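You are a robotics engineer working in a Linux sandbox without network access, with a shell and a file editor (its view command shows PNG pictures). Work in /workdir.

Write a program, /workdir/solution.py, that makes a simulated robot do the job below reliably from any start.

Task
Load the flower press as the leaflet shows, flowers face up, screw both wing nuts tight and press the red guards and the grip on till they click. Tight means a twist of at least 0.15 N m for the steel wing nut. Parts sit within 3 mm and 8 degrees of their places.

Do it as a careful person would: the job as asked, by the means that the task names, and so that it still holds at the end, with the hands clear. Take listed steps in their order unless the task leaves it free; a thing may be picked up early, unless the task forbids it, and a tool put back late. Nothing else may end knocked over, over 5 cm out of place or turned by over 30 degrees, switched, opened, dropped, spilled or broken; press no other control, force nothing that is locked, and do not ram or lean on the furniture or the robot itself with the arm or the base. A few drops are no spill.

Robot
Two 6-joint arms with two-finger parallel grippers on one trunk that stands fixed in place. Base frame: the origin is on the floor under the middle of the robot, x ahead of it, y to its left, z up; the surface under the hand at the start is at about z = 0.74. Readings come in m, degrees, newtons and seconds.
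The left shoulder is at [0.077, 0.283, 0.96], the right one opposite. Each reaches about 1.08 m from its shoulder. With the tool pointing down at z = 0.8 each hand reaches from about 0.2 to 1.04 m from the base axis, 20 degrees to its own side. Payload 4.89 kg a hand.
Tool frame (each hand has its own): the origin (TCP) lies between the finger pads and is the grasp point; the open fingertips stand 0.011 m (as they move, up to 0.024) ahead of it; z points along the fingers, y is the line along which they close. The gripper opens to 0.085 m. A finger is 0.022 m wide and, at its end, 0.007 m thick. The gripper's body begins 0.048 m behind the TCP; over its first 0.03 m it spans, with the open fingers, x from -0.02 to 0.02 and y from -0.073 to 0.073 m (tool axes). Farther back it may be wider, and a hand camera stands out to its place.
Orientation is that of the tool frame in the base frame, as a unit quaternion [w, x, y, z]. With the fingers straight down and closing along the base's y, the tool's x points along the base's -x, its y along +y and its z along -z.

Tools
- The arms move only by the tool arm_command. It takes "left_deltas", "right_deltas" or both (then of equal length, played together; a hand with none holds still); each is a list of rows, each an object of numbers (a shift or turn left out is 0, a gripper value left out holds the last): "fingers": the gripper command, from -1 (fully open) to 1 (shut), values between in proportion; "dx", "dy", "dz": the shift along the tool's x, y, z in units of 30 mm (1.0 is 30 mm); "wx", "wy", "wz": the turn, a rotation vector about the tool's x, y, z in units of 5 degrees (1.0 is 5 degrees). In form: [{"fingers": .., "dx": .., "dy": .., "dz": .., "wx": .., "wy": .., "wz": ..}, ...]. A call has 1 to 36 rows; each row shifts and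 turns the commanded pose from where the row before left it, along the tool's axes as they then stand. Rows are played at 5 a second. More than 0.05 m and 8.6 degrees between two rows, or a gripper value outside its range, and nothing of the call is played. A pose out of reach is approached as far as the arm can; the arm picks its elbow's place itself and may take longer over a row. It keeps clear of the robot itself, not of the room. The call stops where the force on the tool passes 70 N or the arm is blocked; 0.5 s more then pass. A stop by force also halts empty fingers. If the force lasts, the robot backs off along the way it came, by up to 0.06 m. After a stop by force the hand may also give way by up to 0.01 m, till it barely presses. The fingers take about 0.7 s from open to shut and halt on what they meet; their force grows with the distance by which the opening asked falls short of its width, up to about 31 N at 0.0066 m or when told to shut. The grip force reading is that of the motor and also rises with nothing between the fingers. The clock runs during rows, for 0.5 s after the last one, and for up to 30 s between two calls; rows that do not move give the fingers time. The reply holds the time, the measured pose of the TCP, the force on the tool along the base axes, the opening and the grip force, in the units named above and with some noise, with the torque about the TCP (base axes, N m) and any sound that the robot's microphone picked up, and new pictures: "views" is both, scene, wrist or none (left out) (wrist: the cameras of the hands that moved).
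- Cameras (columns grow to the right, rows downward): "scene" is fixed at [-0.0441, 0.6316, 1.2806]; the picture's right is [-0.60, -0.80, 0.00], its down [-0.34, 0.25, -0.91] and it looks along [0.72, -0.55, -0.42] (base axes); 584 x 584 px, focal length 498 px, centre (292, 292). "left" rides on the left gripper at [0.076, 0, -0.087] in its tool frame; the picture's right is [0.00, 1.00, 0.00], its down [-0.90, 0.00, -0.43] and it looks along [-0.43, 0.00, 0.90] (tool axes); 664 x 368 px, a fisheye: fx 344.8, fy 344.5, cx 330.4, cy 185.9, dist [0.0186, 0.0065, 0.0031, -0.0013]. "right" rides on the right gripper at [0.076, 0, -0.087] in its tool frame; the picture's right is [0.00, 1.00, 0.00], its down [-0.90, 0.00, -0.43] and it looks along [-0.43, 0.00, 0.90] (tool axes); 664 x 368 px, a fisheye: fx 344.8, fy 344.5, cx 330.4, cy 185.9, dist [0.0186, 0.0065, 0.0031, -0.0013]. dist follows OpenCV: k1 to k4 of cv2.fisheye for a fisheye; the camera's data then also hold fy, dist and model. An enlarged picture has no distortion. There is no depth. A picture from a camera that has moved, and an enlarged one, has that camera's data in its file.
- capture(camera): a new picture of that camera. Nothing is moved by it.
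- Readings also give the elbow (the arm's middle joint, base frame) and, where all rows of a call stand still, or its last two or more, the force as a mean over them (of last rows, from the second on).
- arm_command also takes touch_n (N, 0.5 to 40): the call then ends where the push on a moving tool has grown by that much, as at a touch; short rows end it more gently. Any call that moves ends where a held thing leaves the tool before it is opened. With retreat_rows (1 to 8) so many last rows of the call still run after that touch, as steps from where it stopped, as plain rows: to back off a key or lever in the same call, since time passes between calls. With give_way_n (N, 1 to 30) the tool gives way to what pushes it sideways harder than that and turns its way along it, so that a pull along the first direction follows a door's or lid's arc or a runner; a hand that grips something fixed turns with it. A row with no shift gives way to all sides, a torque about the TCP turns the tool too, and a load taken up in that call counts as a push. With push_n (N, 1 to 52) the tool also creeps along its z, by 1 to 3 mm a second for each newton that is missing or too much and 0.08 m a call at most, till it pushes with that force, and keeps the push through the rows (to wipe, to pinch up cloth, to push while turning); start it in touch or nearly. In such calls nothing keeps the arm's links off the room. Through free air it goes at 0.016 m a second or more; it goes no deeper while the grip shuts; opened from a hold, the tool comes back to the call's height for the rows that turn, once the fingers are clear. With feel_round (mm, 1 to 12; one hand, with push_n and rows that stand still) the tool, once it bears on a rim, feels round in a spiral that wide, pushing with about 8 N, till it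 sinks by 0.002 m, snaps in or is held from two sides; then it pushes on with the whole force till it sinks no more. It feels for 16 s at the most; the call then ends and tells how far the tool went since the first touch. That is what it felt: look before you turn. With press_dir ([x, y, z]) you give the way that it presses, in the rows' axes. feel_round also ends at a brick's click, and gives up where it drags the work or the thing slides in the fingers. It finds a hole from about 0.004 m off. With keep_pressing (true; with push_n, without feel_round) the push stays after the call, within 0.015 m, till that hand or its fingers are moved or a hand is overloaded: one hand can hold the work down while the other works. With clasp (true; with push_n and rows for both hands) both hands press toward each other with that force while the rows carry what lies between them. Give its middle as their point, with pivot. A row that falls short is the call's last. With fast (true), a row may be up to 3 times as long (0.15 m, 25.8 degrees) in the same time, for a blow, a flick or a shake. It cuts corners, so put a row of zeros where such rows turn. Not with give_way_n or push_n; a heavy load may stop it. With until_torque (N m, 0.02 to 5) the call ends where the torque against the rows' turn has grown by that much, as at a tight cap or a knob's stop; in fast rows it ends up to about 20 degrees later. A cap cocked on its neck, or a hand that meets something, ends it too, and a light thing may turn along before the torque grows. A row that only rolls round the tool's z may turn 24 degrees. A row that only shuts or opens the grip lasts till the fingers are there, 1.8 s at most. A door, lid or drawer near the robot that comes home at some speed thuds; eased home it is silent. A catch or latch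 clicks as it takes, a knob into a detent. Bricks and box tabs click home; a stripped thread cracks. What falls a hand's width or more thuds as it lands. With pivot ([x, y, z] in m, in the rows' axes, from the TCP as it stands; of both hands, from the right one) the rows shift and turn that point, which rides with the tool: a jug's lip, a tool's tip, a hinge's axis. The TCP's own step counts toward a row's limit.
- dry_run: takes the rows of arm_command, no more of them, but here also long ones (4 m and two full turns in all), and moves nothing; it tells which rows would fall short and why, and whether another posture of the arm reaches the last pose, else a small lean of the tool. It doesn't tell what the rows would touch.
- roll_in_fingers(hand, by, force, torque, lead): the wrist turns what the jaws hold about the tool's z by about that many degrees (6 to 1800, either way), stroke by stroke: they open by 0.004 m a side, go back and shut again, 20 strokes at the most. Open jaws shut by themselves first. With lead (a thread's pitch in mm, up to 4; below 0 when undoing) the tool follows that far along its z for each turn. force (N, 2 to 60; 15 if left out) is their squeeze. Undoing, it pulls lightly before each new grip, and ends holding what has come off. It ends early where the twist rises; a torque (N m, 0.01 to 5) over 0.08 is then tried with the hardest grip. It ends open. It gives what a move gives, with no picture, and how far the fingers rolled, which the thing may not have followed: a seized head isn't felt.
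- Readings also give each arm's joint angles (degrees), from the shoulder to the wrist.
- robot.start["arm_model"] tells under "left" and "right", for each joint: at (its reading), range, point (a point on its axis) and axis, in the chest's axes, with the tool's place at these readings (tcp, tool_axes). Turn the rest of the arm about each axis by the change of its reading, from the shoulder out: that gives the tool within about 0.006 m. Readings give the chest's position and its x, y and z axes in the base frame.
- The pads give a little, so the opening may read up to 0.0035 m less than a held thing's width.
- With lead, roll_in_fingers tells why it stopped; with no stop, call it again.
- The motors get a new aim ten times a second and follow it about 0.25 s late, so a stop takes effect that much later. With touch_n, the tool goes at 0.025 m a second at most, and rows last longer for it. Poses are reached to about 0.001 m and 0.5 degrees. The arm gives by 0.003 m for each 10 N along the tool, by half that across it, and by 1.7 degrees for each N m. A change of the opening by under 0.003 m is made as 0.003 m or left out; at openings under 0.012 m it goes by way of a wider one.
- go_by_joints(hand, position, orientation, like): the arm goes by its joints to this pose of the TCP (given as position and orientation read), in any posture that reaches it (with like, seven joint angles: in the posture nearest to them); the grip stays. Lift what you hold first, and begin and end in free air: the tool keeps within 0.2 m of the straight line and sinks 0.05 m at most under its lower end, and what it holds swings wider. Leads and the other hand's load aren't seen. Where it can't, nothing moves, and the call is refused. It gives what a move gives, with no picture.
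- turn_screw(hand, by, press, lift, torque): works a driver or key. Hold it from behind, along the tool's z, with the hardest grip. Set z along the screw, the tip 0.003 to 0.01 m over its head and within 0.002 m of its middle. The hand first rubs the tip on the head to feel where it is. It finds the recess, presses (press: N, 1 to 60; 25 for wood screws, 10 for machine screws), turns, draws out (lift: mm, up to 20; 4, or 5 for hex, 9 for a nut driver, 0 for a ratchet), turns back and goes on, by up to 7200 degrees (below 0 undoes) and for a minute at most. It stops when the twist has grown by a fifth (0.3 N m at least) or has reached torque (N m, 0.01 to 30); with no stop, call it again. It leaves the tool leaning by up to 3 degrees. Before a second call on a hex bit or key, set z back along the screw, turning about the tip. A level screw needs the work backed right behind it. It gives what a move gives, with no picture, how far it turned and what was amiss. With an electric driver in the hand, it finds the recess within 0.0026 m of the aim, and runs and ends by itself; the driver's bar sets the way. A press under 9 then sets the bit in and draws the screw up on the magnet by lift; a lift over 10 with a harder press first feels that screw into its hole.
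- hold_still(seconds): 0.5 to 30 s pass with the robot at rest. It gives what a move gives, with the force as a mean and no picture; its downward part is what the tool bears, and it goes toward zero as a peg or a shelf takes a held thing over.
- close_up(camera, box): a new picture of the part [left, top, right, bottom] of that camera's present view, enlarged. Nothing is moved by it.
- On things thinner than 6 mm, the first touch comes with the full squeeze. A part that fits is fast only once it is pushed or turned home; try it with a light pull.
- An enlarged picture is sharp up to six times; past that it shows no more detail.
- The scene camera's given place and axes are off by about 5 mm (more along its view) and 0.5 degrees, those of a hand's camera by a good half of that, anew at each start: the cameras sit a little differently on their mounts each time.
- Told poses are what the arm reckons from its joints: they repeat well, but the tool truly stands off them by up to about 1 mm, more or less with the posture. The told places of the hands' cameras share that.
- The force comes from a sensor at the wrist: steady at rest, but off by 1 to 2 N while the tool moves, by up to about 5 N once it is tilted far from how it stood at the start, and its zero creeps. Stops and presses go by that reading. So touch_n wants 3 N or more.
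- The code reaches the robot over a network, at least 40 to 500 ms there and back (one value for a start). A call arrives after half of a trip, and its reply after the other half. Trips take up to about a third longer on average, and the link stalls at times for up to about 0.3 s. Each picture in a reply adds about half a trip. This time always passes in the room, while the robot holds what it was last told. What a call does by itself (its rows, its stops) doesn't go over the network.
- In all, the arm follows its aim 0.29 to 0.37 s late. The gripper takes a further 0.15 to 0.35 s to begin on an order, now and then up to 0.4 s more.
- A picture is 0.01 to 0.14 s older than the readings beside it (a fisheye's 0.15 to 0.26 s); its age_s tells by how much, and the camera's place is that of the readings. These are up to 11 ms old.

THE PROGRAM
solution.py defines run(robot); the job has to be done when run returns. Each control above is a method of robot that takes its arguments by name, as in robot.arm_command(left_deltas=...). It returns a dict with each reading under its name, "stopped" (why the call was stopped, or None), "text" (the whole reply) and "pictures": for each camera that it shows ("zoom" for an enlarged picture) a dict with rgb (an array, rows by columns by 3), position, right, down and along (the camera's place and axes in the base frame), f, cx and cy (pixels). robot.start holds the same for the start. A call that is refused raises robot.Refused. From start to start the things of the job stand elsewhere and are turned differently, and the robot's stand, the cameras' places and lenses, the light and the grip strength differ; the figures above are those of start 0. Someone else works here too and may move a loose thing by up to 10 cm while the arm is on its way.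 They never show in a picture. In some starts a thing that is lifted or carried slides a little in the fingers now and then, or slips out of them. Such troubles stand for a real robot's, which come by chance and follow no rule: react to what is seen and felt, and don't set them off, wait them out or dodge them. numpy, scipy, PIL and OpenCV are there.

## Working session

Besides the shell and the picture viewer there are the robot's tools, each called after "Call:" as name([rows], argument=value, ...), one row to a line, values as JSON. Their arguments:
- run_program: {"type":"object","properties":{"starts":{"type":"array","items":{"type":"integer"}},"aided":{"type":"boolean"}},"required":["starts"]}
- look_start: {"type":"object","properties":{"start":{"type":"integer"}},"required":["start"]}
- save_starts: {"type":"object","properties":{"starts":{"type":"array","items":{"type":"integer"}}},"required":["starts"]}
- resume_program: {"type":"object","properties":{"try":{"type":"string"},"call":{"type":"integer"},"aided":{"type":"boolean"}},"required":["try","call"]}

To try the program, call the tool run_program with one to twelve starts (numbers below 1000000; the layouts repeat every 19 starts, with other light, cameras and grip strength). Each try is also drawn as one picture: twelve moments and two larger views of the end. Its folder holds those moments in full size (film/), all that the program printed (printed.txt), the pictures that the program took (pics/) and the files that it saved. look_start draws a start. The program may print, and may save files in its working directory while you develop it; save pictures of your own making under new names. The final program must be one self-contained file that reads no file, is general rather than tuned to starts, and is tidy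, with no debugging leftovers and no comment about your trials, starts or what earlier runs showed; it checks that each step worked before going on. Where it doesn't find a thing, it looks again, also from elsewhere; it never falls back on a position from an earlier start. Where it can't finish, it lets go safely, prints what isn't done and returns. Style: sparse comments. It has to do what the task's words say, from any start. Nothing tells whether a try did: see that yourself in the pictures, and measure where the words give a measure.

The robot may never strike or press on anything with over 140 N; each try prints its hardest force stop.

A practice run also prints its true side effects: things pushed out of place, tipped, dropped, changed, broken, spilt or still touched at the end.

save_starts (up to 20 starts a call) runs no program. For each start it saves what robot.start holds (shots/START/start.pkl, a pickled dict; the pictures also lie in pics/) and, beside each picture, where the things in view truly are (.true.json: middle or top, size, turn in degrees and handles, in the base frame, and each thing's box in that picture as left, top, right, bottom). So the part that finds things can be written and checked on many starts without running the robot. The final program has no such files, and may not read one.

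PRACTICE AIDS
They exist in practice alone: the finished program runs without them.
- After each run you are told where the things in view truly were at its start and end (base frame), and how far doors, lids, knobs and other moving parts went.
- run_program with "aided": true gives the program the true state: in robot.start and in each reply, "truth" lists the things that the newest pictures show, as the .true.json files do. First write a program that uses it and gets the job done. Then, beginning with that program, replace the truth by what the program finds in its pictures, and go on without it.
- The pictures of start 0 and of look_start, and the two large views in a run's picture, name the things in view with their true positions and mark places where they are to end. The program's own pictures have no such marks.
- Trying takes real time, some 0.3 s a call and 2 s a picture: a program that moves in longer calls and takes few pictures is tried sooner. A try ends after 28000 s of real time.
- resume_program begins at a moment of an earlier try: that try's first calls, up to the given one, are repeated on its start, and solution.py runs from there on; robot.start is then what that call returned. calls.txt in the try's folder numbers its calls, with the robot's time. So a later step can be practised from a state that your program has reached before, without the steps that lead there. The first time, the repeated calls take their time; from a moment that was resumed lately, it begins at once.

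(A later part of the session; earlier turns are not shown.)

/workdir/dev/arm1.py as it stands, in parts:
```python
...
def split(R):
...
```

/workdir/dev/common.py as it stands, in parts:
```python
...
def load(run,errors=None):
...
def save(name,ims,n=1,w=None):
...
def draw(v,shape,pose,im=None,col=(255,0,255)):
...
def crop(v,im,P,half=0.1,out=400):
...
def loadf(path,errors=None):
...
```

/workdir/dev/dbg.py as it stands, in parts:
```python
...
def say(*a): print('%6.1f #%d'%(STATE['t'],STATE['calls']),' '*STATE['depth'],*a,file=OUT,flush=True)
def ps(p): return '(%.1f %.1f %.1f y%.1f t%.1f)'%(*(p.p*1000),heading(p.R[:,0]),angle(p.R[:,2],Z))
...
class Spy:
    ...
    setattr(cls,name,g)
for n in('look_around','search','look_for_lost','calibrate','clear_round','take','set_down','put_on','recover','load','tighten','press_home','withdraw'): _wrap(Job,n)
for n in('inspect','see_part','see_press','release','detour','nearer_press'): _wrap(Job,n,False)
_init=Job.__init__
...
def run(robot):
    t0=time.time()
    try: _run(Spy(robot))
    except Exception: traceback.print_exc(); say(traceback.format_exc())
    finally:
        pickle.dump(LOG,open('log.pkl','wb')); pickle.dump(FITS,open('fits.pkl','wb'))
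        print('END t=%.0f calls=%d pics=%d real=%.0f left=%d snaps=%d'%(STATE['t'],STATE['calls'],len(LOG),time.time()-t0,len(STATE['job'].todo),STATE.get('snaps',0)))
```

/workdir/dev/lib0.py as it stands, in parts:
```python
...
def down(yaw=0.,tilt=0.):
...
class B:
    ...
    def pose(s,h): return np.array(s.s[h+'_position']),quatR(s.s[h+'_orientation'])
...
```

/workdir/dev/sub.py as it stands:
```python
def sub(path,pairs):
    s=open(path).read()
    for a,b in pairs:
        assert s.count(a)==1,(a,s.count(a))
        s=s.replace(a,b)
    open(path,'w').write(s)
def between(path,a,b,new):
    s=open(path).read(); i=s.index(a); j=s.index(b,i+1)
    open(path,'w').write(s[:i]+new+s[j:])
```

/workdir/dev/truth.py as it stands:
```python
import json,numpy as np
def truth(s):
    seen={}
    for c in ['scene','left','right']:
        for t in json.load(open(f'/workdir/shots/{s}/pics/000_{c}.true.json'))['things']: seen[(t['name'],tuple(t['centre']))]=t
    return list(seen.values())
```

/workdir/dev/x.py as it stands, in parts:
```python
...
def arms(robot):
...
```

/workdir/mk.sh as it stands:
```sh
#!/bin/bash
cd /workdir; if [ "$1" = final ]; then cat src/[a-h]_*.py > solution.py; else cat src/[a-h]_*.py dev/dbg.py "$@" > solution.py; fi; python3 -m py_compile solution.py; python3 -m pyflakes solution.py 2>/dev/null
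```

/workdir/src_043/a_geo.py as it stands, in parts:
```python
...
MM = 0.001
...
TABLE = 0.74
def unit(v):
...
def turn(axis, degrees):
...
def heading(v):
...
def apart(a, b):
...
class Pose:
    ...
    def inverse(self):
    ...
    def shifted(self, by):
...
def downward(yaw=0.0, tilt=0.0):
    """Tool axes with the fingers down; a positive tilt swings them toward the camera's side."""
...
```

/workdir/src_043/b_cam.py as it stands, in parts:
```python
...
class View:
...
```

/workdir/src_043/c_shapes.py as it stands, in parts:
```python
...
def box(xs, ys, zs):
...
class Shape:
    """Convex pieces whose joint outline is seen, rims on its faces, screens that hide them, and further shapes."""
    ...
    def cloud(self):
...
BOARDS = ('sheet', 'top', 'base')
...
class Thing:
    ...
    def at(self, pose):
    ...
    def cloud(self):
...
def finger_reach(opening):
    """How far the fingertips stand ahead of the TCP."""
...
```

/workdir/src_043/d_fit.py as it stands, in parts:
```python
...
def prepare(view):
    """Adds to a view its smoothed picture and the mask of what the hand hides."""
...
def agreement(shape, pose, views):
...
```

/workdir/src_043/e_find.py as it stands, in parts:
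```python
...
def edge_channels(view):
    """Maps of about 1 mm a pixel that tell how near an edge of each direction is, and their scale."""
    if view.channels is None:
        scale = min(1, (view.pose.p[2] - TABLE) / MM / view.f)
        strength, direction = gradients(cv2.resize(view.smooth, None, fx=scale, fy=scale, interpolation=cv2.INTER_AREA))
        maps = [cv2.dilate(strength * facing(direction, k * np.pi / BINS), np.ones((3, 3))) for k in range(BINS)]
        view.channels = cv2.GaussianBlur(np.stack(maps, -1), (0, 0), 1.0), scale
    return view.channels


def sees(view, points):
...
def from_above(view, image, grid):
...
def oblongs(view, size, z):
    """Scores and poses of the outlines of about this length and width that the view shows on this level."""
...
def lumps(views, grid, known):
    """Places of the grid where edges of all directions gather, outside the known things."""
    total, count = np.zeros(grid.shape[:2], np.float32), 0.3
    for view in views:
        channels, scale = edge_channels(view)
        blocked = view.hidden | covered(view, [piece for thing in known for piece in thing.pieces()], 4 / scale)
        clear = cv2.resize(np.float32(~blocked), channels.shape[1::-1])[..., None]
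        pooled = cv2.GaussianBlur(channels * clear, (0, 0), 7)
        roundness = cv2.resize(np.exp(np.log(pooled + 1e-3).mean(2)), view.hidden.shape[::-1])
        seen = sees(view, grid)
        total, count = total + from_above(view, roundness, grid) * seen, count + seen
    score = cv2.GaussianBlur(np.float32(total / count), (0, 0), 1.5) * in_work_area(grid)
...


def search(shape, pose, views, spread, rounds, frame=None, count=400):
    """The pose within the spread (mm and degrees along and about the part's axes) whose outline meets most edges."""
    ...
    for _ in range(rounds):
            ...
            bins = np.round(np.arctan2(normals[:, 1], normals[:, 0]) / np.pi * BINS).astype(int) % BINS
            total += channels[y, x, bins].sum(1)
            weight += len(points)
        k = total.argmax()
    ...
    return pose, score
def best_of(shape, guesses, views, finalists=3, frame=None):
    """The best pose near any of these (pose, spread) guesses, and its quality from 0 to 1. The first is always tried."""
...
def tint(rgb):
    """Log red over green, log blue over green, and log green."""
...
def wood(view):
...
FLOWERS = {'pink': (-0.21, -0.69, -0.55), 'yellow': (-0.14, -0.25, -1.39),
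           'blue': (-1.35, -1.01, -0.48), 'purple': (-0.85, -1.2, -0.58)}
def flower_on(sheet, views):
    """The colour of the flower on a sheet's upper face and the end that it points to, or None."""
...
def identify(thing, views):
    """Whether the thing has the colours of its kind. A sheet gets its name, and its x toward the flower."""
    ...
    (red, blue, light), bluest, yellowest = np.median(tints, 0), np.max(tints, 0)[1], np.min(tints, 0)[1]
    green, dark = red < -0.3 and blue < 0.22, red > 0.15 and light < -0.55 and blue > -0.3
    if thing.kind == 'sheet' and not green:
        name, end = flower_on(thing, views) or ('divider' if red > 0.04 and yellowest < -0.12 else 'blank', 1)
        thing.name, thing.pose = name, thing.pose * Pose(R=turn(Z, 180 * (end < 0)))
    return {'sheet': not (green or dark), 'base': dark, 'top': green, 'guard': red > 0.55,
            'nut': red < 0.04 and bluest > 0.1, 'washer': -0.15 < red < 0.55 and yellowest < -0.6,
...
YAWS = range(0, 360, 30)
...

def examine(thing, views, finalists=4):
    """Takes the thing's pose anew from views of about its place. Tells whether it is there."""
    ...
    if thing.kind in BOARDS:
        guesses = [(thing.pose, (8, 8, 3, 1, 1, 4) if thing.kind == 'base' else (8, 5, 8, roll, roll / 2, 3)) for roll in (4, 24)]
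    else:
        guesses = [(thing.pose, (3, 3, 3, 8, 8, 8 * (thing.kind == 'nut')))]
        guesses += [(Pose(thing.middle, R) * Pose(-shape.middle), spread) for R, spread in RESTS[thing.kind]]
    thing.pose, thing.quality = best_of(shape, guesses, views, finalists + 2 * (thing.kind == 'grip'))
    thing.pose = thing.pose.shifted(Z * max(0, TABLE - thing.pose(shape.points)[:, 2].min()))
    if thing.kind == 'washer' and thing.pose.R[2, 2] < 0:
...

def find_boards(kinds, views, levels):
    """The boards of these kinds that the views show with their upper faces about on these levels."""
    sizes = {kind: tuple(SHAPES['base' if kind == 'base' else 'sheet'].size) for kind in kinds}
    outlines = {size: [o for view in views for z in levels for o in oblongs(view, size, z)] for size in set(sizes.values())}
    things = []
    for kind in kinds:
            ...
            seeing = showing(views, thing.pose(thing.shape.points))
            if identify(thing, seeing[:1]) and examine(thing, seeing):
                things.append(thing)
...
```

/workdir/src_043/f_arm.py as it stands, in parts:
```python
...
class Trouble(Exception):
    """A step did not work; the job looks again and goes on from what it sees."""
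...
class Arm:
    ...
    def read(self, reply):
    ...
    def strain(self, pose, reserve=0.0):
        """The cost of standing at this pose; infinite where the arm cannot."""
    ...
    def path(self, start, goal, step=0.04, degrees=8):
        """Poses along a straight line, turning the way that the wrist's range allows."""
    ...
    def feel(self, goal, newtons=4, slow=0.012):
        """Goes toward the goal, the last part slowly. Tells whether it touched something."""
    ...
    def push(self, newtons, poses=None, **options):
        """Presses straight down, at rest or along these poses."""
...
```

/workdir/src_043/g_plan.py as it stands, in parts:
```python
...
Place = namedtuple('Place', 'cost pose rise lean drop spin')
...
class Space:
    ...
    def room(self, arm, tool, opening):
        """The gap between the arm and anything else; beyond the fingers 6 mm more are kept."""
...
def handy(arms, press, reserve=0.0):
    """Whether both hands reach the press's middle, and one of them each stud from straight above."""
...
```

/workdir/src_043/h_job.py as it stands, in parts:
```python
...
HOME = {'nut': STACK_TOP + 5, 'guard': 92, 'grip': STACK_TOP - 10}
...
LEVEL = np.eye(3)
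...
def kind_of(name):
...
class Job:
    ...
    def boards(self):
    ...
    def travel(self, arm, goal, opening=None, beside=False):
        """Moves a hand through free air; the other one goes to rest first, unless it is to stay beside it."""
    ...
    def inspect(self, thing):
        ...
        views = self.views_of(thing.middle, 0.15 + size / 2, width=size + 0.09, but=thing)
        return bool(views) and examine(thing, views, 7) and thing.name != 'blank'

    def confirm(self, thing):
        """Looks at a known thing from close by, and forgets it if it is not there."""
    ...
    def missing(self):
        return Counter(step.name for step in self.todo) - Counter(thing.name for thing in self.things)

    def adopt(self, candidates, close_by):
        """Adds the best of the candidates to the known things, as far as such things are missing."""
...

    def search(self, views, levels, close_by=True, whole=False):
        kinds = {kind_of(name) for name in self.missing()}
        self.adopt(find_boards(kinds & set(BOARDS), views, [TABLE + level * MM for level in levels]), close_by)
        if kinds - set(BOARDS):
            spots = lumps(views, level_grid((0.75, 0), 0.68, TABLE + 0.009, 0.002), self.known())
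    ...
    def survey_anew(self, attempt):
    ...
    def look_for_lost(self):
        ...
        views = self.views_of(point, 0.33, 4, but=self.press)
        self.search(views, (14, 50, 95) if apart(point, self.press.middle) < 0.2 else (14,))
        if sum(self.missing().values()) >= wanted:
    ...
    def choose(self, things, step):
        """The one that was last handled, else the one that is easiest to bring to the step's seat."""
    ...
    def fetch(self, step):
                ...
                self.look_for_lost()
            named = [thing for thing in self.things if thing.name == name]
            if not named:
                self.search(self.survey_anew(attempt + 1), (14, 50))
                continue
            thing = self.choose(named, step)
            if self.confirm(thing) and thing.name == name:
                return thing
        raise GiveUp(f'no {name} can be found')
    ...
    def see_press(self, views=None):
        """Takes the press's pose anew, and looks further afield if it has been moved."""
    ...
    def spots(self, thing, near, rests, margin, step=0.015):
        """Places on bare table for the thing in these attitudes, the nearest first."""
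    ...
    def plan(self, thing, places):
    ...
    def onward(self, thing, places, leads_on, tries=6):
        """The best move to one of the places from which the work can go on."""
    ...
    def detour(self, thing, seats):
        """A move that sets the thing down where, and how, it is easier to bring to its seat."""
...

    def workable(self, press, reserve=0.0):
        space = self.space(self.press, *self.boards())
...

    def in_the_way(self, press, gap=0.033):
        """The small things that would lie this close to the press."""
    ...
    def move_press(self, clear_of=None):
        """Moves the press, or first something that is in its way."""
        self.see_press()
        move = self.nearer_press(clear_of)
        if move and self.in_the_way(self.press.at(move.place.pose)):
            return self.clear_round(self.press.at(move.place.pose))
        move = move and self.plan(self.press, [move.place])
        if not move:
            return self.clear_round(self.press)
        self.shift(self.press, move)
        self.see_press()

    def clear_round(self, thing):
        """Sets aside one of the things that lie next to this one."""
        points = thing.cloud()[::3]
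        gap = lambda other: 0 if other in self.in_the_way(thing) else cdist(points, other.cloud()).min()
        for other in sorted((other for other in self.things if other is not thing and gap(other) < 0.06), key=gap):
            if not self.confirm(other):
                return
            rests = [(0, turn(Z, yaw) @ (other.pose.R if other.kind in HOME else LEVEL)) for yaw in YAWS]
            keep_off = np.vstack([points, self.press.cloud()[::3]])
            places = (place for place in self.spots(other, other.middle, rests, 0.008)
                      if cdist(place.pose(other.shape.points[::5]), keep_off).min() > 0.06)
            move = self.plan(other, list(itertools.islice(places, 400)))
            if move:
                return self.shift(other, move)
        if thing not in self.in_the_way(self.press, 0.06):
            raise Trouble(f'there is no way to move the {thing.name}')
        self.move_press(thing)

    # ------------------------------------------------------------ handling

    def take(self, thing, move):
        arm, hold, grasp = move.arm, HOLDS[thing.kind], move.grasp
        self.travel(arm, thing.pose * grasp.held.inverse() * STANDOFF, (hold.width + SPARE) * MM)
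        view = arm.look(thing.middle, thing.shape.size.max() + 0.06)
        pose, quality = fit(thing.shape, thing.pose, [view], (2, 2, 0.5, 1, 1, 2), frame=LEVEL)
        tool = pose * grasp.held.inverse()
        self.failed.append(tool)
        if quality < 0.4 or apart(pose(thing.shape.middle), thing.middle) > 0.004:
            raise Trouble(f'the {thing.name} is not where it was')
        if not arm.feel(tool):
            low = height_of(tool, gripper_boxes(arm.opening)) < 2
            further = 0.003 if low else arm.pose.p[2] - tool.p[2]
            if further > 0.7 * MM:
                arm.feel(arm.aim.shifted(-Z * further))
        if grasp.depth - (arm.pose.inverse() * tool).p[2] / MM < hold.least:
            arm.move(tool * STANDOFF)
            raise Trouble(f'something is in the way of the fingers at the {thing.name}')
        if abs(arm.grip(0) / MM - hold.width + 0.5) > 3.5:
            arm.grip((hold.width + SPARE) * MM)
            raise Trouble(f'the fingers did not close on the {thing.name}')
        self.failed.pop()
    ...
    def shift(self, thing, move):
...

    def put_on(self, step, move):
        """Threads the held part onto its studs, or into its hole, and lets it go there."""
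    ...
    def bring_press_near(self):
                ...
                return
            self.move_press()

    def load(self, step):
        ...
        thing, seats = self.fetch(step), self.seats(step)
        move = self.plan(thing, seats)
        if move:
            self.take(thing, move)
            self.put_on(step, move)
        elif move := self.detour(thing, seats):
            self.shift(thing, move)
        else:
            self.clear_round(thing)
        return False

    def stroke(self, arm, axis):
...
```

View /workdir/pics/v.png

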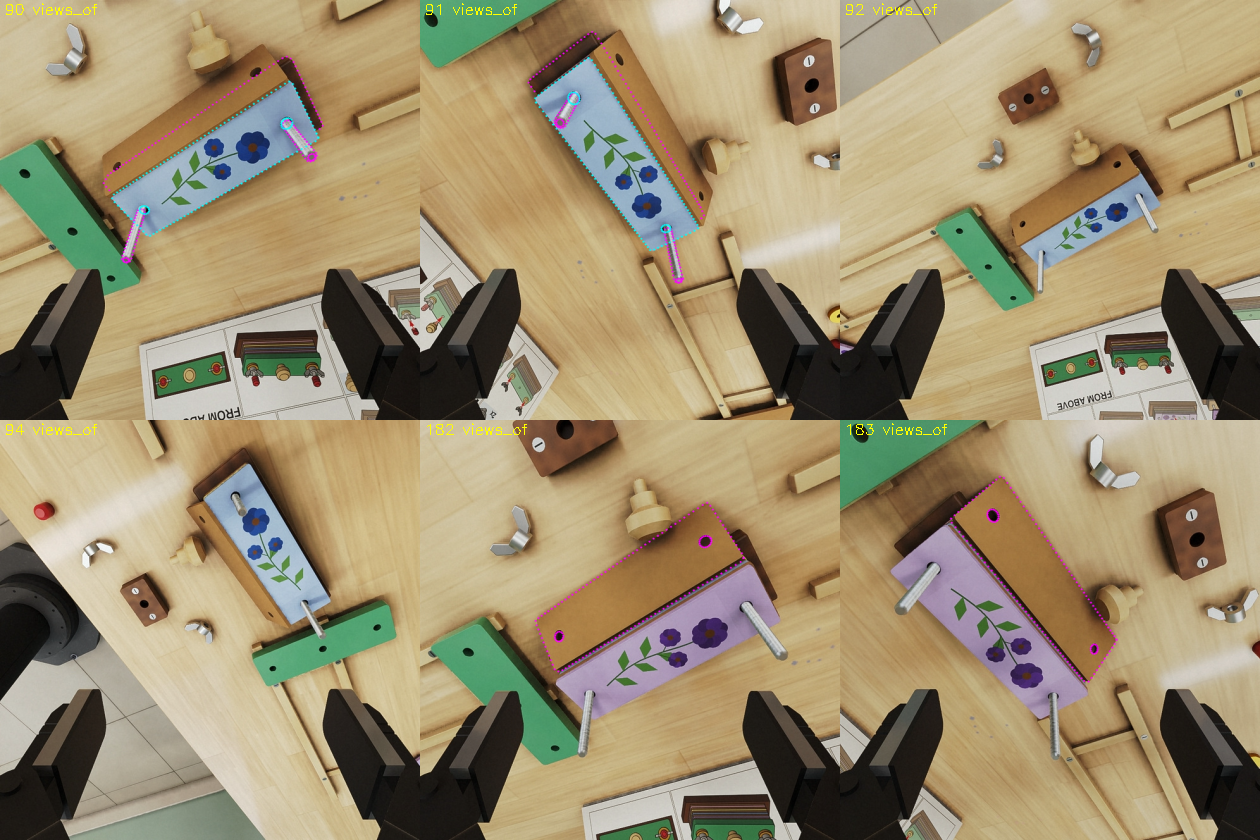

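```bash
cd /workdir
grep -B7 "not where it was" runs/043_start6/log.txt | head -8 | cut -c1-190; grep -B4 "in the way" runs/043_start8/log.txt | head -5 | cut -c1-190; grep -B7 -A12 "fingers slip" runs/043_start13/log.txt | head -24 | cut -c1-200; grep -h "torque grew" runs/043_start{6,8}/log.txt | cut -c1-120; grep -h "push_n': 6\|feel_round" runs/043_start{6,8,13}/log.txt | cut -c1-150; grep -A8 "took base" runs/043_start{9,13}/log.txt | cut -c1-190 | grep "took\|touch\|release"
```

```text
 577.5 #234   = see_part divider(-0.4 0.7 39.8 y179.9 t0.0) q0.74
 577.5 #234  = load True
 577.5 #234  > load purple@0,44
 592.2 #239    ~ examine best_of [v77,v78] q0.91 d [-0.23  0.09 -0.16] rot [ 0.2 -0.  -0. ]
 592.2 #239   = inspect True purple(810.3 -419.7 747.3 y2.0 t16.8) q0.91
 592.2 #239   > take purple(810.3 -419.7 747.3 y2.0 t16.8) q0.91 Move[right c2.2 d0.6 drop0 to(764.6 8.0 783.8 y76.5 t0.0)]
 598.8 #242    ~ take fit [v79] q0.21 d [-0.15 -0.13  0.02] rot [-0.  -0.1 -0.3]
 598.8 #242   ! take Trouble('the purple is not where it was')
 864.5 #354   = inspect True washer(602.2 290.1 740.6 y-0.7 t2.9) q0.82
 864.5 #354   > take washer(602.2 290.1 740.6 y-0.7 t2.9) q0.82 Move[left c1.2 d2.5 drop1 to(782.5 -33.4 804.0 y-38.5 t0.0)]
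 870.4 #357    ~ take fit [v116] q0.85 d [-0.39 -0.16 -0.04] rot [ 0.2 -0.2  0. ]
 874.5 #358    . l {'touch_n': 4} [602.8 291.2 771.4] F [1.0, -0.2, 0.5] M [0.06, 0.16, 0.02] w 0.0338 stopped in row 13 (left hand): the force on the tool changed by as much as was asked; t
 876.0 #359   ! take Trouble('something is in the way of the fingers at the washer')
1650.2 #630   . l {'until_torque': 0.25} [864.4  40.6 837.2] F [0.2, 0.0, -0.7] M [0.04, -0.02, -0.02] w 0.0183
1667.5 #634   . l {'until_torque': 0.25} [864.7  40.4 837.3] F [0.4, -0.1, -0.7] M [-0.01, 0.0, -0.02] w 0.0183
1688.1 #638   . l {'until_torque': 0.25} [865.1  40.3 837.1] F [0.3, -1.0, -1.1] M [0.05, -0.02, 0.03] w 0.0155
1701.2 #642   . l {'until_torque': 0.25} [864.8  40.3 836.9] F [-0.2, -1.7, -0.7] M [-0.01, -0.05, 0.11] w 0.017 stopped in row 12 (left hand): the torque grew by the amount asked; the commanded pose 
1702.5 #643   . l {'until_torque': 0.1} [864.6  39.5 836.4] F [0.6, -1.1, -1.0] M [0.05, -0.03, 0.05] w 0.0192 stopped in row 3 (left hand): the torque grew by the amount asked; the commanded pose is 
1703.8 #644   . l {'until_torque': 0.16} [864.9  39.2 836.4] F [0.7, -1.2, -0.7] M [-0.01, -0.04, 0.12] w 0.0195 stopped in row 3 (left hand): the torque grew by the amount asked; the commanded pose i
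1705.0 #645   . l {'until_torque': 0.1} [864.5  38.4 836.3] F [-0.4, -1.1, -0.7] M [-0.11, -0.05, 0.08] w 0.0195 stopped in row 2 (left hand): the torque grew by the amount asked; the commanded pose i
1715.6 #649  ! tighten Trouble('the fingers slip on the nut')
1715.6 #649  > recover
1715.6 #649  > tighten nut@61,76 1
1731.4 #655     ~ fit_press fit [v166,v167] q0.42 d [ 0.34 -1.59 -0.17] rot [-0.   0.  -2.4]
1745.9 #661     ~ find_press best_of [v168,v169,v170] q0.72 d [-5.41 -1.72 -0.06] rot [ 0.  0. -3.]
1757.2 #665     ~ fit_press fit [v171,v172] q0.63 d [0.33 0.37 0.06] rot [0. 0. 0.]
1757.2 #665    = press (797.6 37.6 740.1 y-2.3 t0.0)
1757.2 #665    ~ see_part best_of [v166,v167] q0.62 d [-0.51 -0.51 -5.81] rot [  1.4  -0.2 141.5]
1757.2 #665   = see_part nut(60.7 -0.1 67.5 y-129.5 t0.0) q0.62
1778.8 #671   ~ fit_press fit [v173] q0.85 d [-0.54  0.14 -0.02] rot [0. 0. 0.]
1789.7 #675   . l {'until_torque': 0.25} [858.4  32.6 837.8] F [1.2, -4.1, -0.8] M [-0.08, 0.0, 0.45] w 0.0195 stopped in row 14 (left hand): the torque grew by the amount asked; the commanded pose is
1817.9 #686     ~ fit_press fit [v174,v175] q0.70 d [-1.28 -0.55 -0.09] rot [ 0. -0. -3.]
1817.9 #686    = press (795.8 37.2 739.9 y-5.3 t0.0)
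1241.1 #485   . r {'until_torque': 0.25} [748.  -50.8 837.5] F [-2.5, -0.7, 0.9] M [0.01, 0.12, 0.33] w 0.0202 stopped i
1637.1 #610   . l {'until_torque': 0.25} [786.9  70.5 838.3] F [0.4, -0.8, -0.6] M [0.1, 0.1, 0.03] w 0.0176 stopped in 
1638.5 #611   . l {'until_torque': 0.25} [787.9  70.3 839.1] F [3.8, -1.5, -0.3] M [0.03, -0.01, 0.41] w 0.0194 stopped 
1362.6 #518   . r {'until_torque': 0.25} [778.7 -32.6 836.4] F [-2.0, -0.9, 0.7] M [-0.09, 0.14, 0.41] w 0.0198 stopped 
1750.1 #634   . l {'until_torque': 0.25} [692.6  51.6 838.1] F [3.6, 0.0, -1.1] M [0.12, 0.15, 0.43] w 0.0194 stopped in
 888.8 #375    . l {'push_n': 6} [781.2  66.2 849.9] F [0.0, -0.2, -0.3] M [0.01, 0.03, 0.0] w 0.0241
 977.0 #416    . r {'push_n': 6} [750.8 -52.9 868.5] F [-1.4, -0.5, 5.8] M [-0.03, 0.1, 0.0] w 0.0382
 980.4 #417    . r {'push_n': 8, 'feel_round': 3} [752.4 -53.4 843.9] F [0.7, 0.2, 1.7] M [-0.08, 0.0, 0.01] w 0.0382 the right tool went since the fi
1870.3 #719    . r {'push_n': 6} [741.9  15.6 828.1] F [4.3, 2.6, 6.6] M [-0.19, 0.31, -0.45] w 0.0274
 973.1 #405    . l {'push_n': 6} [686.1  41.8 851.2] F [0.8, -0.1, -0.4] M [0.03, 0.14, 0.03] w 0.0236
1072.7 #449    . r {'push_n': 6} [779.4 -36.6 870.7] F [0.2, -0.1, 0.6] M [-0.01, 0.06, 0.02] w 0.038
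1091.5 #450    . r {'push_n': 8, 'feel_round': 3} [778.7 -36.9 846.7] F [3.6, -2.3, 6.1] M [0.32, 0.26, -0.13] w 0.038 the right tool went since the f
1476.7 #565    . l {'push_n': 6} [689.4  51.2 856.3] F [0.9, -0.4, -0.8] M [0.04, 0.15, 0.03] w 0.038
1853.3 #677    . l {'push_n': 6} [775.2 -37.4 863.3] F [0.7, -1.4, 6.0] M [0.09, 0.15, 0.01] w 0.0141
2036.0 #754    . r {'push_n': 6} [720.   -1.8 836. ] F [0.3, -0.7, 5.6] M [0.21, 0.11, 0.35] w 0.0281
2040.3 #755    . r {'push_n': 8, 'feel_round': 3} [721.3   0.3 827.6] F [1.4, -2.4, 0.4] M [0.13, 0.14, 0.32] w 0.0281 the right tool went since the f
1048.0 #454    . l {'push_n': 6} [741.7  29.6 869.8] F [-1.7, 0.5, 4.9] M [-0.01, 0.07, -0.03] w 0.0381
1052.0 #455    . l {'push_n': 8, 'feel_round': 3} [741.3  30.3 845.3] F [0.4, 0.2, 0.2] M [0.03, -0.01, -0.01] w 0.0381 the left tool went since the f
2001.4 #774    . r {'push_n': 6} [788.8  18.1 827.3] F [0.9, -2.7, 7.8] M [0.55, -0.01, 0.26] w 0.0273
runs/043_start9/log.txt: 175.9 #68   = took base(-32.5 0.0 15.0 y-0.0 t160.0) q0.86 tool (814.4 130.3 764.2 y-66 t19.9) w 0.0559
runs/043_start9/log.txt- 182.0 #71    . l {'touch_n': 4} [790.9 121.4 777.1] F [1.2, -0.5, 1.8] M [-0.05, 0.17, 0.09] w 0.0556 stopped in row 6 (left hand): the force on the tool changed by 
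runs/043_start9/log.txt- 185.1 #73    = release base(794.8 97.3 751.4 y99.4 t0.3) q0.86 rel (3.7 32.0 11.8 y-15.1 t0.3) tool (791.4 122.2 777.0 y-81 t20.1)
runs/043_start13/log.txt: 192.6 #72   = took base(-15.1 -0.0 26.2 y179.9 t170.1) q0.87 tool (810.1 35.6 767.9 y6 t9.6) w 0.0561
runs/043_start13/log.txt- 199.6 #75    . l {'touch_n': 4} [790.9  35.7 768.5] F [0.2, 0.1, 1.2] M [-0.09, 0.19, -0.01] w 0.0561 stopped in row 13 (left hand): the force on the tool changed b
runs/043_start13/log.txt- 202.4 #77    = release base(799.7 37.2 739.8 y6.4 t0.3) q0.87 rel (-20.1 2.1 0.2 y0.0 t0.3) tool (789.8 35.8 768.5 y6 t9.8)
```

```bash
cd /workdir; grep -A22 "! take Trouble('the purple" runs/043_start6/log.txt | grep -v "~ fit_press\|see_load" | cut -c1-170 | head -16; sed -n 31,37p runs/043_start9/log.txt | cut -c1-170; cat > dev/t19.py <<'E'
exec(open('/workdir/dev/common.py').read())
cv2.setNumThreads(1); np.set_printoptions(precision=2,suppress=True,linewidth=200)
def views(run,ns):
    L=pickle.load(open(f'runs/{run}/log.pkl','rb')); out=[]
    for n in ns:
        p=L[n]; p['rgb']=cv2.imdecode(p['enc'],1); v=prepare(View(p,p['error'],Pose(*p['tool']),p['opening'])); v.n=n; v.pic=p; out.append(v)
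    return out
if __name__=='__main__':
  V=views('043_start9',range(92,96)); P=np.array([.757,.090,.758]); print(V[0].rgb.shape)
  for v in V:
    print(v.n,'ray',unit(v.pose.p-P))
    for size in((.15,.045),(.15,.033),(.15,.022)):
      for z in(.754,):
        t0=time.time(); print('  ',size,z,[(round(float(s),2),((p.p-P)*1e3).round(),round(heading(p.R[:,0]))) for s,p in oblongs(v,size,z) if apart(p.p,P)<.04],'%.1fs'%(time.time()-t0))
E
OMP_NUM_THREADS=1 python3 dev/t19.py
```

```text
 598.8 #242   ! take Trouble('the purple is not where it was')
 598.8 #242  ! load Trouble('the purple is not where it was')
 598.8 #242  > recover
 598.8 #242  > load purple@0,44
 607.6 #247    ~ examine best_of [v80,v81] q0.30 d [ 5.18  2.6  -6.98] rot [-5.6  0.6 -3.7]
 607.6 #247   = inspect False purple(815.5 -417.3 744.4 y-1.7 t11.3) q0.30
 607.6 #247   > look_for_lost
 629.8 #255    > search [v82,v83,v84,v85] [14]
 642.2 #259      ~ examine best_of [v86,v87] q0.88 d [ 0.21 -0.   -0.25] rot [ 0.4  0.1 -0. ]
 642.2 #259     = inspect True purple(837.9 -463.3 740.3 y-1.8 t0.3) q0.88
 642.2 #259    = things missing {}
 652.0 #263    ~ examine best_of [v88,v89] q0.88 d [-0.22 -0.   -0.76] rot [-0.2 -0.   0. ]
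 652.0 #263   = inspect True purple(837.7 -463.3 740.1 y-1.7 t0.1) q0.88
 652.0 #263   > take purple(837.7 -463.3 740.1 y-1.7 t0.1) q0.88 Move[right c1.5 d3.2 drop3 to(764.6 8.0 783.8 y76.5 t0.0)]
 657.9 #266    ~ take fit [v90] q1.00 d [ 0.13  0.13 -0.24] rot [-0.1  0.2  0. ]
 666.4 #269   = took purple(10.4 -0.0 21.2 y179.9 t179.7) q0.88 tool (848.2 -463.3 761.1 y-2 t0.0) w 0.0446
 157.8 #63   > take base(825.4 107.2 739.6 y114.5 t0.0) q0.86 Move[left c2.9 d7.0 drop0 to(795.4 97.2 740.0 y99.5 t0.0)]
 168.7 #66    ~ take fit [v30] q0.85 d [-0.59 -0.17 -0.6 ] rot [-0.2  0.2 -0. ]
 175.9 #68   = took base(-32.5 0.0 15.0 y-0.0 t160.0) q0.86 tool (814.4 130.3 764.2 y-66 t19.9) w 0.0559
 175.9 #68   > set_down left 
 178.9 #70    ~ see_load fit [v31] q0.79 d [-0.35 -0.05 -0.15] rot [0.1 0.1 0.1]
 182.0 #71    . l {'touch_n': 4} [790.9 121.4 777.1] F [1.2, -0.5, 1.8] M [-0.05, 0.17, 0.09] w 0.0556 stopped in row 6 (left hand): the force on the tool changed by as m
 185.1 #73    = release base(794.8 97.3 751.4 y99.4 t0.3) q0.86 rel (3.7 32.0 11.8 y-15.1 t0.3) tool (791.4 122.2 777.0 y-81 t20.1)
(664, 664, 3)
92 ray [-0.44  0.16  0.88]
   (0.15, 0.045) 0.754 [(0.64, array([11.,  0., -4.]), 99), (0.58, array([ 14., -19.,  -4.]), 99)] 0.3s
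   (0.15, 0.033) 0.754 [(0.49, array([12.,  0., -4.]), 96), (0.42, array([-24., -30.,  -4.]), 102)] 0.3s
   (0.15, 0.022) 0.754 [] 0.3s
93 ray [-0.26 -0.37  0.89]
   (0.15, 0.045) 0.754 [(0.54, array([ 8.,  9., -4.]), 102)] 0.3s
   (0.15, 0.033) 0.754 [(0.58, array([ 8.,  8., -4.]), 99)] 0.3s
   (0.15, 0.022) 0.754 [] 0.3s
94 ray [0.08 0.36 0.93]
   (0.15, 0.045) 0.754 [(0.83, array([39., -2., -4.]), 99), (0.5, array([20., -5., -4.]), 99)] 0.3s
   (0.15, 0.033) 0.754 [(0.51, array([  0., -19.,  -4.]), 99), (0.46, array([29., -4., -4.]), 99)] 0.3s
   (0.15, 0.022) 0.754 [(0.63, array([  8., -20.,  -4.]), 102), (0.61, array([29., -4., -4.]), 99), (0.51, array([ 6.,  5., -4.]), 99), (0.5, array([ -9., -20.,  -4.]), 99)] 0.3s
95 ray [-0.85 -0.06  0.52]
   (0.15, 0.045) 0.754 [] 0.3s
   (0.15, 0.033) 0.754 [] 0.3s
   (0.15, 0.022) 0.754 [] 0.3s
```

```bash
cd /workdir; cat > dev/t20.py <<'E'
exec(open('/workdir/dev/common.py').read())
cv2.setNumThreads(1); np.set_printoptions(precision=2,suppress=True,linewidth=200)
O=pickle.load(open('data/all.pkl','rb')); R=[]
for s in range(19):
    out,err=O[s]; V=loadf(f'data/{s}.pkl',err); o=max((o for o in out if o['kind']=='base'),key=lambda o:o['q']); pose=Pose(o['p'],o['R']); r=[]
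    for v in V:
        pts=box(range(-46,47,2),range(-20,21,2),(16,)); m=sees(v,pose(pts))
        if m.mean()>.8: r.append(np.median(tint(from_above(v,v.rgb,pose(pts[m])[None])[0]),0)-wood(v))
    R+=r; print(s,np.min(r,0),np.max(r,0),end=' | ' if s%2==0 else '\n')
E
OMP_NUM_THREADS=1 python3 dev/t20.py
```

```text
0 [ 0.33 -0.2  -1.14] [ 0.44 -0.02 -0.85] | 1 [ 0.32 -0.26 -0.99] [ 0.44 -0.04 -0.86]
2 [ 0.35 -0.17 -1.08] [ 0.43 -0.06 -0.9 ] | 3 [ 0.31 -0.14 -1.17] [ 0.41 -0.03 -0.86]
4 [ 0.35 -0.26 -0.96] [ 0.44 -0.08 -0.88] | 5 [ 0.37 -0.18 -1.07] [ 0.43 -0.06 -1.01]
6 [ 0.11 -0.18 -0.92] [ 0.39  0.12 -0.41] | 7 [ 0.31 -0.15 -1.05] [ 0.35 -0.09 -0.93]
8 [ 0.39 -0.11 -0.92] [ 0.39 -0.11 -0.91] | 9 [ 0.34 -0.22 -1.21] [ 0.41 -0.08 -0.93]
10 [ 0.23 -0.07 -1.35] [ 0.29  0.01 -1.1 ] | 11 [ 0.36 -0.17 -1.01] [ 0.42 -0.11 -0.95]
12 [ 0.33 -0.14 -1.19] [ 0.4  -0.07 -0.86] | 13 [ 0.35 -0.25 -1.07] [ 0.46 -0.04 -0.92]
14 [ 0.32 -0.12 -1.11] [ 0.38 -0.05 -1.07] | 15 [ 0.37 -0.14 -0.97] [ 0.39 -0.09 -0.93]
16 [ 0.33 -0.13 -1.07] [ 0.39 -0.05 -0.94] | 17 [ 0.39 -0.24 -1.09] [ 0.43 -0.14 -0.95]
18 [ 0.32 -0.16 -1.18] [ 0.4  -0.04 -0.98] | 
```

```bash
cd /workdir; python3 - <<'E'
exec(open('/workdir/dev/sub.py').read())
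sub('src/e_find.py',[
("        view.channels = cv2.GaussianBlur(np.stack(maps, -1), (0, 0), 1.0), scale","        view.channels = np.uint8(255 * cv2.GaussianBlur(np.stack(maps, -1), (0, 0), 1.0) + 0.5), scale"),
("cv2.GaussianBlur(channels * clear, (0, 0), 7)","cv2.GaussianBlur(channels * clear / 255, (0, 0), 7)"),
("            total += channels[y, x, bins].sum(1)\n","            total += channels[y, x, bins].sum(1) / 255\n"),
("    green, dark = red < -0.3 and blue < 0.22, red > 0.15 and light < -0.55 and blue > -0.3\n","    green, darkest = red < -0.3 and blue < 0.22, light < -0.9 and blue > -0.18\n"),
("{'sheet': not (green or dark), 'base': dark, 'top'","{'sheet': not (green or darkest), 'base': red > 0.15 and light < -0.55, 'top'"),
("        name, end = flower_on(thing, views) or ('divider' if red > 0.04 and yellowest < -0.12 else 'blank', 1)\n",
 "        plain = 'divider' if red > 0.02 and yellowest < -0.1 else 'blank' if blue > 0.15 or red < -0.04 else None\n        name, end = flower_on(thing, views) or (plain, 1)\n        if not name:\n            return False\n"),
("def examine(thing, views, finalists=4):","def examine(thing, views, thorough=False):"),
('''for roll in (4, 24)]
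''','''for roll in (4, 24)]
        if thorough and thing.kind != 'base':
            level = Pose(thing.middle, turn(Z, heading(thing.pose.R[:, 0])))
            leans = [turn(X, s * roll) for s in (-1, 1) for roll in (38, 55, 72)] + [turn(Y, pitch) for pitch in (-22, 22)]
            guesses += [(level * Pose(R=R) * Pose(-shape.middle), (10, 9, 9, 11, 8, 3)) for R in leans]
'''),
("finalists + 2 * (thing.kind == 'grip'))","4 + 3 * thorough + 2 * (thing.kind == 'grip'))"),
("def find_boards(kinds, views, levels):","def find_boards(kinds, views, levels, thorough=False):"),
('''    outlines = {size: [o for view in views for z in levels for o in oblongs(view, size, z)] for size in set(sizes.values())}
''','''    outlines = {size: [o for view, z, share in itertools.product(views, levels, (1, 0.7)[:1 + thorough])
                       for o in oblongs(view, (size[0], share * size[1]), z)] for size in set(sizes.values())}
'''),
("if identify(thing, seeing[:1]) and examine(thing, seeing):","if (thorough or identify(thing, seeing[:1])) and examine(thing, seeing, thorough):"),
])
sub('src/h_job.py',[
("examine(thing, views, 7) and thing.name != 'blank'","examine(thing, views, True)"),
('''        return Counter(step.name for step in self.todo) - Counter(thing.name for thing in self.things)
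''','''        """What is still needed and not known; a blank sheet may be a missing flower that lies face down."""
        known = Counter(thing.name for thing in self.things)
        missing = Counter(step.name for step in self.todo) - known
        return missing + Counter(blank=sum(missing[name] for name in FLOWERS) - known['blank'])
'''),
('''    def search(self, views, levels, close_by=True, whole=False):
        kinds = {kind_of(name) for name in self.missing()}
        self.adopt(find_boards(kinds & set(BOARDS), views, [TABLE + level * MM for level in levels]), close_by)
''','''    def search(self, views, levels, close_by=True, whole=False, thorough=False):
        kinds = {kind_of(name) for name in self.missing()}
        self.adopt(find_boards(kinds & set(BOARDS), views, [TABLE + level * MM for level in levels], thorough), close_by)
'''),
("self.search(views, (14, 50, 95) if apart(point, self.press.middle) < 0.2 else (14,))","self.search(views, (14, 36, 60, 95) if apart(point, self.press.middle) < 0.2 else (14,), thorough=True)"),
('''            named = [thing for thing in self.things if thing.name == name]
            if not named:
                self.search(self.survey_anew(attempt + 1), (14, 50))
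                continue
            thing = self.choose(named, step)
            if self.confirm(thing) and thing.name == name:
''','''            names = [name] + ['blank'] * (name in FLOWERS and self.missing()[name])
            named = [thing for thing in self.things if thing.name in names]
            if not named:
                self.search(self.survey_anew(attempt + 1), (14, 50), thorough=attempt > 1)
                continue
            thing = self.choose(named, step)
            if self.confirm(thing) and thing.name in names:
'''),
('''    def workable(self, press''','''    def turning_over(self, sheet):
        """A move that stands the sheet on one end, leaning so that it falls onto its other face."""
        flat = self.spots(sheet, (sheet.middle + [0.68, 0, 0]) / 2, [(0, turn(Z, yaw)) for yaw in YAWS], 0.008)[:400]
        stands = [Pose(-X * 0.073, turn(Y, -75)) * Pose([0.075, 0, 0.004], turn(Y, 180) @ turn(Z, end)) for end in (0, 180)]
        moves = [self.plan(sheet, [place._replace(pose=place.pose * stand) for place in flat]) for stand in stands]
        return min(filter(None, moves), key=lambda move: move.cost, default=None)

    def hemmed_in(self, thing):
        """Whether nothing but other loose things keeps the fingers from this one."""
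        lifted = [Place(0, thing.pose.shifted(Z * 0.02), 0, 56, 0, 0)]
        alone = self.space(*self.things)
        return bool(plan(self.arms, thing, lifted, alone, alone)) and not self.plan(thing, lifted)

    def workable(self, press'''),
])
between('src/h_job.py','    def in_the_way(self','    # ------------------------------------------------------------ handling','''    def in_the_way(self, press):
        """The small things that would lie close to the press."""
        return [thing for thing in self.things if thing.kind not in BOARDS and
                (np.abs(press.pose.inverse()(thing.middle)) < press.shape.size / 2 + 0.033)[:2].all()]

    def nearer_press(self):
        """A move that brings the press within easy reach, once small things are out of its way."""
        press, yaw, job = self.press, heading(self.press.pose.R[:, 0]), copy.copy(self)
        job.things = self.boards()
        places = job.spots(press, press.pose.p, [(abs(d) / 40, turn(Z, yaw + d)) for d in range(-90, 91, 15)], 0.005, 0.01)
        places = (place._replace(cost=place.cost + len(self.in_the_way(press.at(place.pose))))
                  for place in places if handy(self.arms, press.at(place.pose), 0.008))
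        places = sorted(itertools.islice(places, 400), key=lambda place: place.cost)
        return job.onward(press, places, lambda moved: self.workable(moved, 0.008), 12)

''')
sub('src/h_job.py',[
('''    def put_on(self, step, move):''','''    def clear_round(self, thing):
        """Sets aside one of the things that lie next to this one. Tells whether there was one."""
        points = thing.cloud()[::3]
        gap = lambda other: 0 if other in self.in_the_way(thing) else cdist(points, other.cloud()).min()
        for other in sorted((other for other in self.things if other is not thing and gap(other) < 0.06), key=gap):
            rests = [(0, turn(Z, yaw) @ (other.pose.R if other.kind in HOME else LEVEL)) for yaw in YAWS]
            keep_off = np.vstack([points, self.press.cloud()[::3]])
            places = (place for place in self.spots(other, other.middle, rests, 0.008)
                      if cdist(place.pose(other.shape.points[::5]), keep_off).min() > 0.06)
            places = list(itertools.islice(places, 400))
            if self.plan(other, places):
                if self.confirm(other) and (move := self.plan(other, places)):
                    self.shift(other, move)
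                return True
        return False

    def drag(self, thing):
        """Pulls a thing that cannot be grasped toward bare table, with the shut fingertips on top of it."""
        middle, half = thing.middle, self.press.shape.size / 2
        local = self.press.pose.inverse()(middle)
        outward = self.press.pose.R @ unit((local - np.clip(local, -half, half)) * [1, 1, 0])
        flat = turn(Z, heading(thing.pose.R[:, 0])) if thing.kind in BOARDS else thing.pose.R
        ways = [(place.pose(thing.shape.middle) - middle) * [1, 1, 0] for place in self.spots(thing, middle, [(0, flat)], 0.014)]
        way = next((way for way in ways if np.linalg.norm(way) > 0.02 and unit(way) @ outward > -0.05), outward * 0.04)
        steps, space, options = int(min(0.07, np.linalg.norm(way)) / 0.005), self.space(thing), []
        for arm, yaw, tilt, out in itertools.product(self.arms, range(0, 360, 15), (0, 20, 35), (0, 4, 8, 12, 16)):
            R = downward(heading(self.press.pose.R[:, 0]) + yaw, tilt)
            tool = Pose(middle + outward * out * MM - R @ [-0.011 * (tilt > 0), 0, finger_reach(0)], R)
            options.append((arm.strain(tool) + tilt / 30 + out / 10, arm, tool))
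        for cost, arm, tool in sorted(options, key=lambda option: option[0]):
            if cost < np.inf and all(space.room(arm, tool.shifted(unit(way) * 0.005 * k), 0) >= 1 for k in (0, steps / 2, steps)):
                break
        else:
            raise Trouble(f'there is no way to move the {thing.name}')
        self.travel(arm, tool.shifted(Z * (thing.cloud()[:, 2].max() - middle[2] + 0.012)), 0.0)
        self.things.remove(thing)
        self.lost = middle + unit(way) * 0.005 * steps
        arm.feel(tool.shifted(Z * (TABLE - middle[2])))
        for _ in range(steps):
            if arm.push(4, arm.path(arm.aim, arm.aim.shifted(unit(way) * 0.005), 0.002)) or np.hypot(*arm.force[:2]) > 9:
                break

    def put_on(self, step, move):'''),
('''            self.move_press()
''','''            self.see_press()
            move = self.nearer_press()
            there = self.press.at(move.place.pose) if move else self.press
            if move and not self.in_the_way(there) and (move := self.plan(self.press, [move.place])):
                self.shift(self.press, move)
                self.see_press()
            elif not self.clear_round(there):
                raise Trouble('there is no way to bring the press within reach')
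'''),
('''        move = self.plan(thing, seats)
        if move:
            self.take(thing, move)
            self.put_on(step, move)
        elif move := self.detour(thing, seats):
            self.shift(thing, move)
        else:
            self.clear_round(thing)
        return False
''','''        face_down = thing.name == 'blank'
        if not face_down and (move := self.plan(thing, seats)):
            self.take(thing, move)
            self.put_on(step, move)
        elif move := face_down and self.turning_over(thing) or self.detour(thing, seats):
            self.shift(thing, move)
        elif not (self.hemmed_in(thing) and self.clear_round(thing)):
            self.drag(thing)
        return False
'''),
])
s=open('dev/dbg.py').read()
s=s.replace("'clear_round','take'","'clear_round','drag','take'").replace("'detour','nearer_press')","'detour','nearer_press','turning_over','hemmed_in')")
s=s.replace("real=%.0f left","real=%.0f mem=%d left").replace("time.time()-t0,","time.time()-t0,__import__('resource').getrusage(0).ru_maxrss//1024,")
open('dev/dbg.py','w').write(s)
E
cat > dev/inject.py <<'E'


# stress test: lets go of carried things on the way
_get=Spy.__getattr__; _rng=np.random.default_rng(int(time.time()*1e3)%2**31); DROPS=Counter()
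def _inject(s,n):
    f=_get(s,n)
    if n!='arm_command': return f
    def g(**k):
        job=STATE.get('job'); key=next(iter(k)); arm=job.arms[key.startswith('right')]; rows=k[key]
        step=len(job.todo)
        if arm.load and arm.load.kind!='base' and len(k)==1 and len(rows)>=4 and not any('fingers' in r for r in rows) and DROPS[step]<1 and _rng.random()<(.42 if len(rows)>6 else .15):
            DROPS[step]+=1; i=int(len(rows)*_rng.uniform(.45,1))-1
            rows=[dict(r) for r in rows[:i+3]]+[{}]*2; rows[i]['fingers']=1-2*(arm.opening+.012)/.085
            r=f(**{key:rows}); r=f(**{key:[{'fingers':1}]}); r['stopped']='the held thing left the tool'; say('DROP',arm.load.name,np.round(np.array(r[arm.name+'_position'])*1e3))
            return r
        return f(**k)
    return g
Spy.__getattr__=_inject
E
./mk.sh dev/inject.py; cat > dev/t21.py <<'E'
exec(open('/workdir/dev/t19.py').read().split("if __name__")[0])
V=views('043_start9',range(92,96)); t0=time.time()
for t in find_boards({'sheet'},V,[.754,.776,.8,.835],True): print(t.name,ps(t.pose),round(t.quality,2))
print(time.time()-t0)
E
OMP_NUM_THREADS=1 python3 dev/t21.py
```

```text
divider [764.65  91.31 760.32] yaw 99.58 z [-0.89 -0.15  0.43] 0.84
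blank [1047.76  251.    768.07] yaw 13.93 z [ 0.34 -0.21  0.91] 0.8
divider [ 752.   -211.37  762.55] yaw 90.08 z [-0.99 -0.    0.11] 0.79
blue [795.75  97.95 777.62] yaw 99.62 z [0.11 0.02 0.99] 0.79
blank [1038.98  218.43  764.62] yaw 12.86 z [-0.22  0.97  0.12] 0.67
divider [798.2  339.1  772.34] yaw 90.06 z [ 0.89 -0.    0.45] 0.66
blue [800.03  72.75 777.6 ] yaw 99.58 z [0.11 0.02 0.99] 0.65
divider [743.26 329.99 761.84] yaw 90.07 z [0.97 0.   0.25] 0.65
blank [ 567.87 -110.93  754.46] yaw 91.76 z [0.04 0.05 1.  ] 0.64
blue [790.79 127.22 777.64] yaw 99.63 z [0.11 0.02 0.99] 0.6
47.23555541038513
```

```bash
cd /workdir; cat > dev/t21.py <<'E'
exec(open('/workdir/dev/t19.py').read().split("if __name__")[0])
V=views('043_start9',range(92,96)); t0=time.time()
T=find_boards({'sheet'},V,[.754,.776,.8,.835],True)
true=Thing('sheet',Pose([.7588,.0904,.7564],turn(Z,99.5)@turn(X,-44))); true.pose,true.quality=best_of(true.shape,[(true.pose,(2,2,2,3,2,2))],V); T.insert(0,true)
for t in T: print(t.name,ps(t.pose),round(t.quality,2),'holes',[round(agreement(Shape(t.shape.rims),t.pose,[v]),2) for v in V],'all',[round(agreement(t.shape,t.pose,[v]),2) for v in V],'cos',np.array([unit(v.pose.p-t.middle)@t.pose.R[:,2] for v in V]))
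ims=[]
for v in V:
    im=v.rgb.copy()
    for t,c in zip(T[:2],[(0,255,0),(255,0,255)]): draw(v,t.shape,t.pose,im,c)
    ims.append(crop(v,im,true.middle,.1,350))
save('v',ims,4)
E
OMP_NUM_THREADS=1 python3 dev/t21.py
```

```text
sheet [761.02  90.72 760.81] yaw 99.96 z [-0.76 -0.14  0.64] 0.51 holes [0.2, 0.04, 0.23, 0.73] all [0.57, 0.54, 0.19, 0.64] cos [0.88 0.82 0.49 0.98]
divider [764.65  91.31 760.32] yaw 99.58 z [-0.89 -0.15  0.43] 0.84 holes [1.0, 1.0, 1.0, 1.0] all [0.94, 0.92, 0.99, 0.69] cos [0.76 0.68 0.29 0.99]
blank [1047.76  251.    768.07] yaw 13.93 z [ 0.34 -0.21  0.91] 0.8 holes [0.35, 0.0, 0.0, 0.27] all [0.56, 0.32, 0.0, 0.26] cos [ 0.25  0.35  0.46 -0.01]
divider [ 752.   -211.37  762.55] yaw 90.08 z [-0.99 -0.    0.11] 0.79 holes [0.08, 0.0, 1.0, 0.0] all [0.14, 0.0, 0.99, 0.11] cos [0.37 0.32 0.   0.71]
blue [795.75  97.95 777.62] yaw 99.62 z [0.11 0.02 0.99] 0.79 holes [0.3, 0.38, 0.65, 0.47] all [0.82, 0.82, 0.84, 0.85] cos [0.75 0.78 0.93 0.32]
blank [1038.98  218.43  764.62] yaw 12.86 z [-0.22  0.97  0.12] 0.67 holes [0.0, 0.0, 0.0, 0.0] all [0.0, 0.0, 0.0, 0.59] cos [ 0.11 -0.24  0.2   0.  ]
divider [798.2  339.1  772.34] yaw 90.06 z [ 0.89 -0.    0.45] 0.66 holes [0.0, 1.0, 0.0, 0.46] all [0.44, 0.78, 0.0, 0.65] cos [-0.11  0.03  0.36 -0.49]
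blue [800.03  72.75 777.6 ] yaw 99.58 z [0.11 0.02 0.99] 0.65 holes [0.26, 0.26, 0.11, 0.23] all [0.76, 0.67, 0.67, 0.74] cos [0.74 0.8  0.9  0.32]
divider [743.26 329.99 761.84] yaw 90.07 z [0.97 0.   0.25] 0.65 holes [0.05, 0.64, 0.0, 0.07] all [0.11, 0.75, 0.0, 0.07] cos [-0.16  0.    0.34 -0.55]
blank [ 567.87 -110.93  754.46] yaw 91.76 z [0.04 0.05 1.  ] 0.64 holes [0.0, 0.0, 0.16, 0.0] all [0.16, 0.0, 0.81, 0.15] cos [0.8  0.95 0.67 0.68]
blue [790.79 127.22 777.64] yaw 99.63 z [0.11 0.02 0.99] 0.6 holes [0.37, 0.21, 0.3, 0.24] all [0.65, 0.64, 0.63, 0.74] cos [0.76 0.76 0.96 0.33]
```

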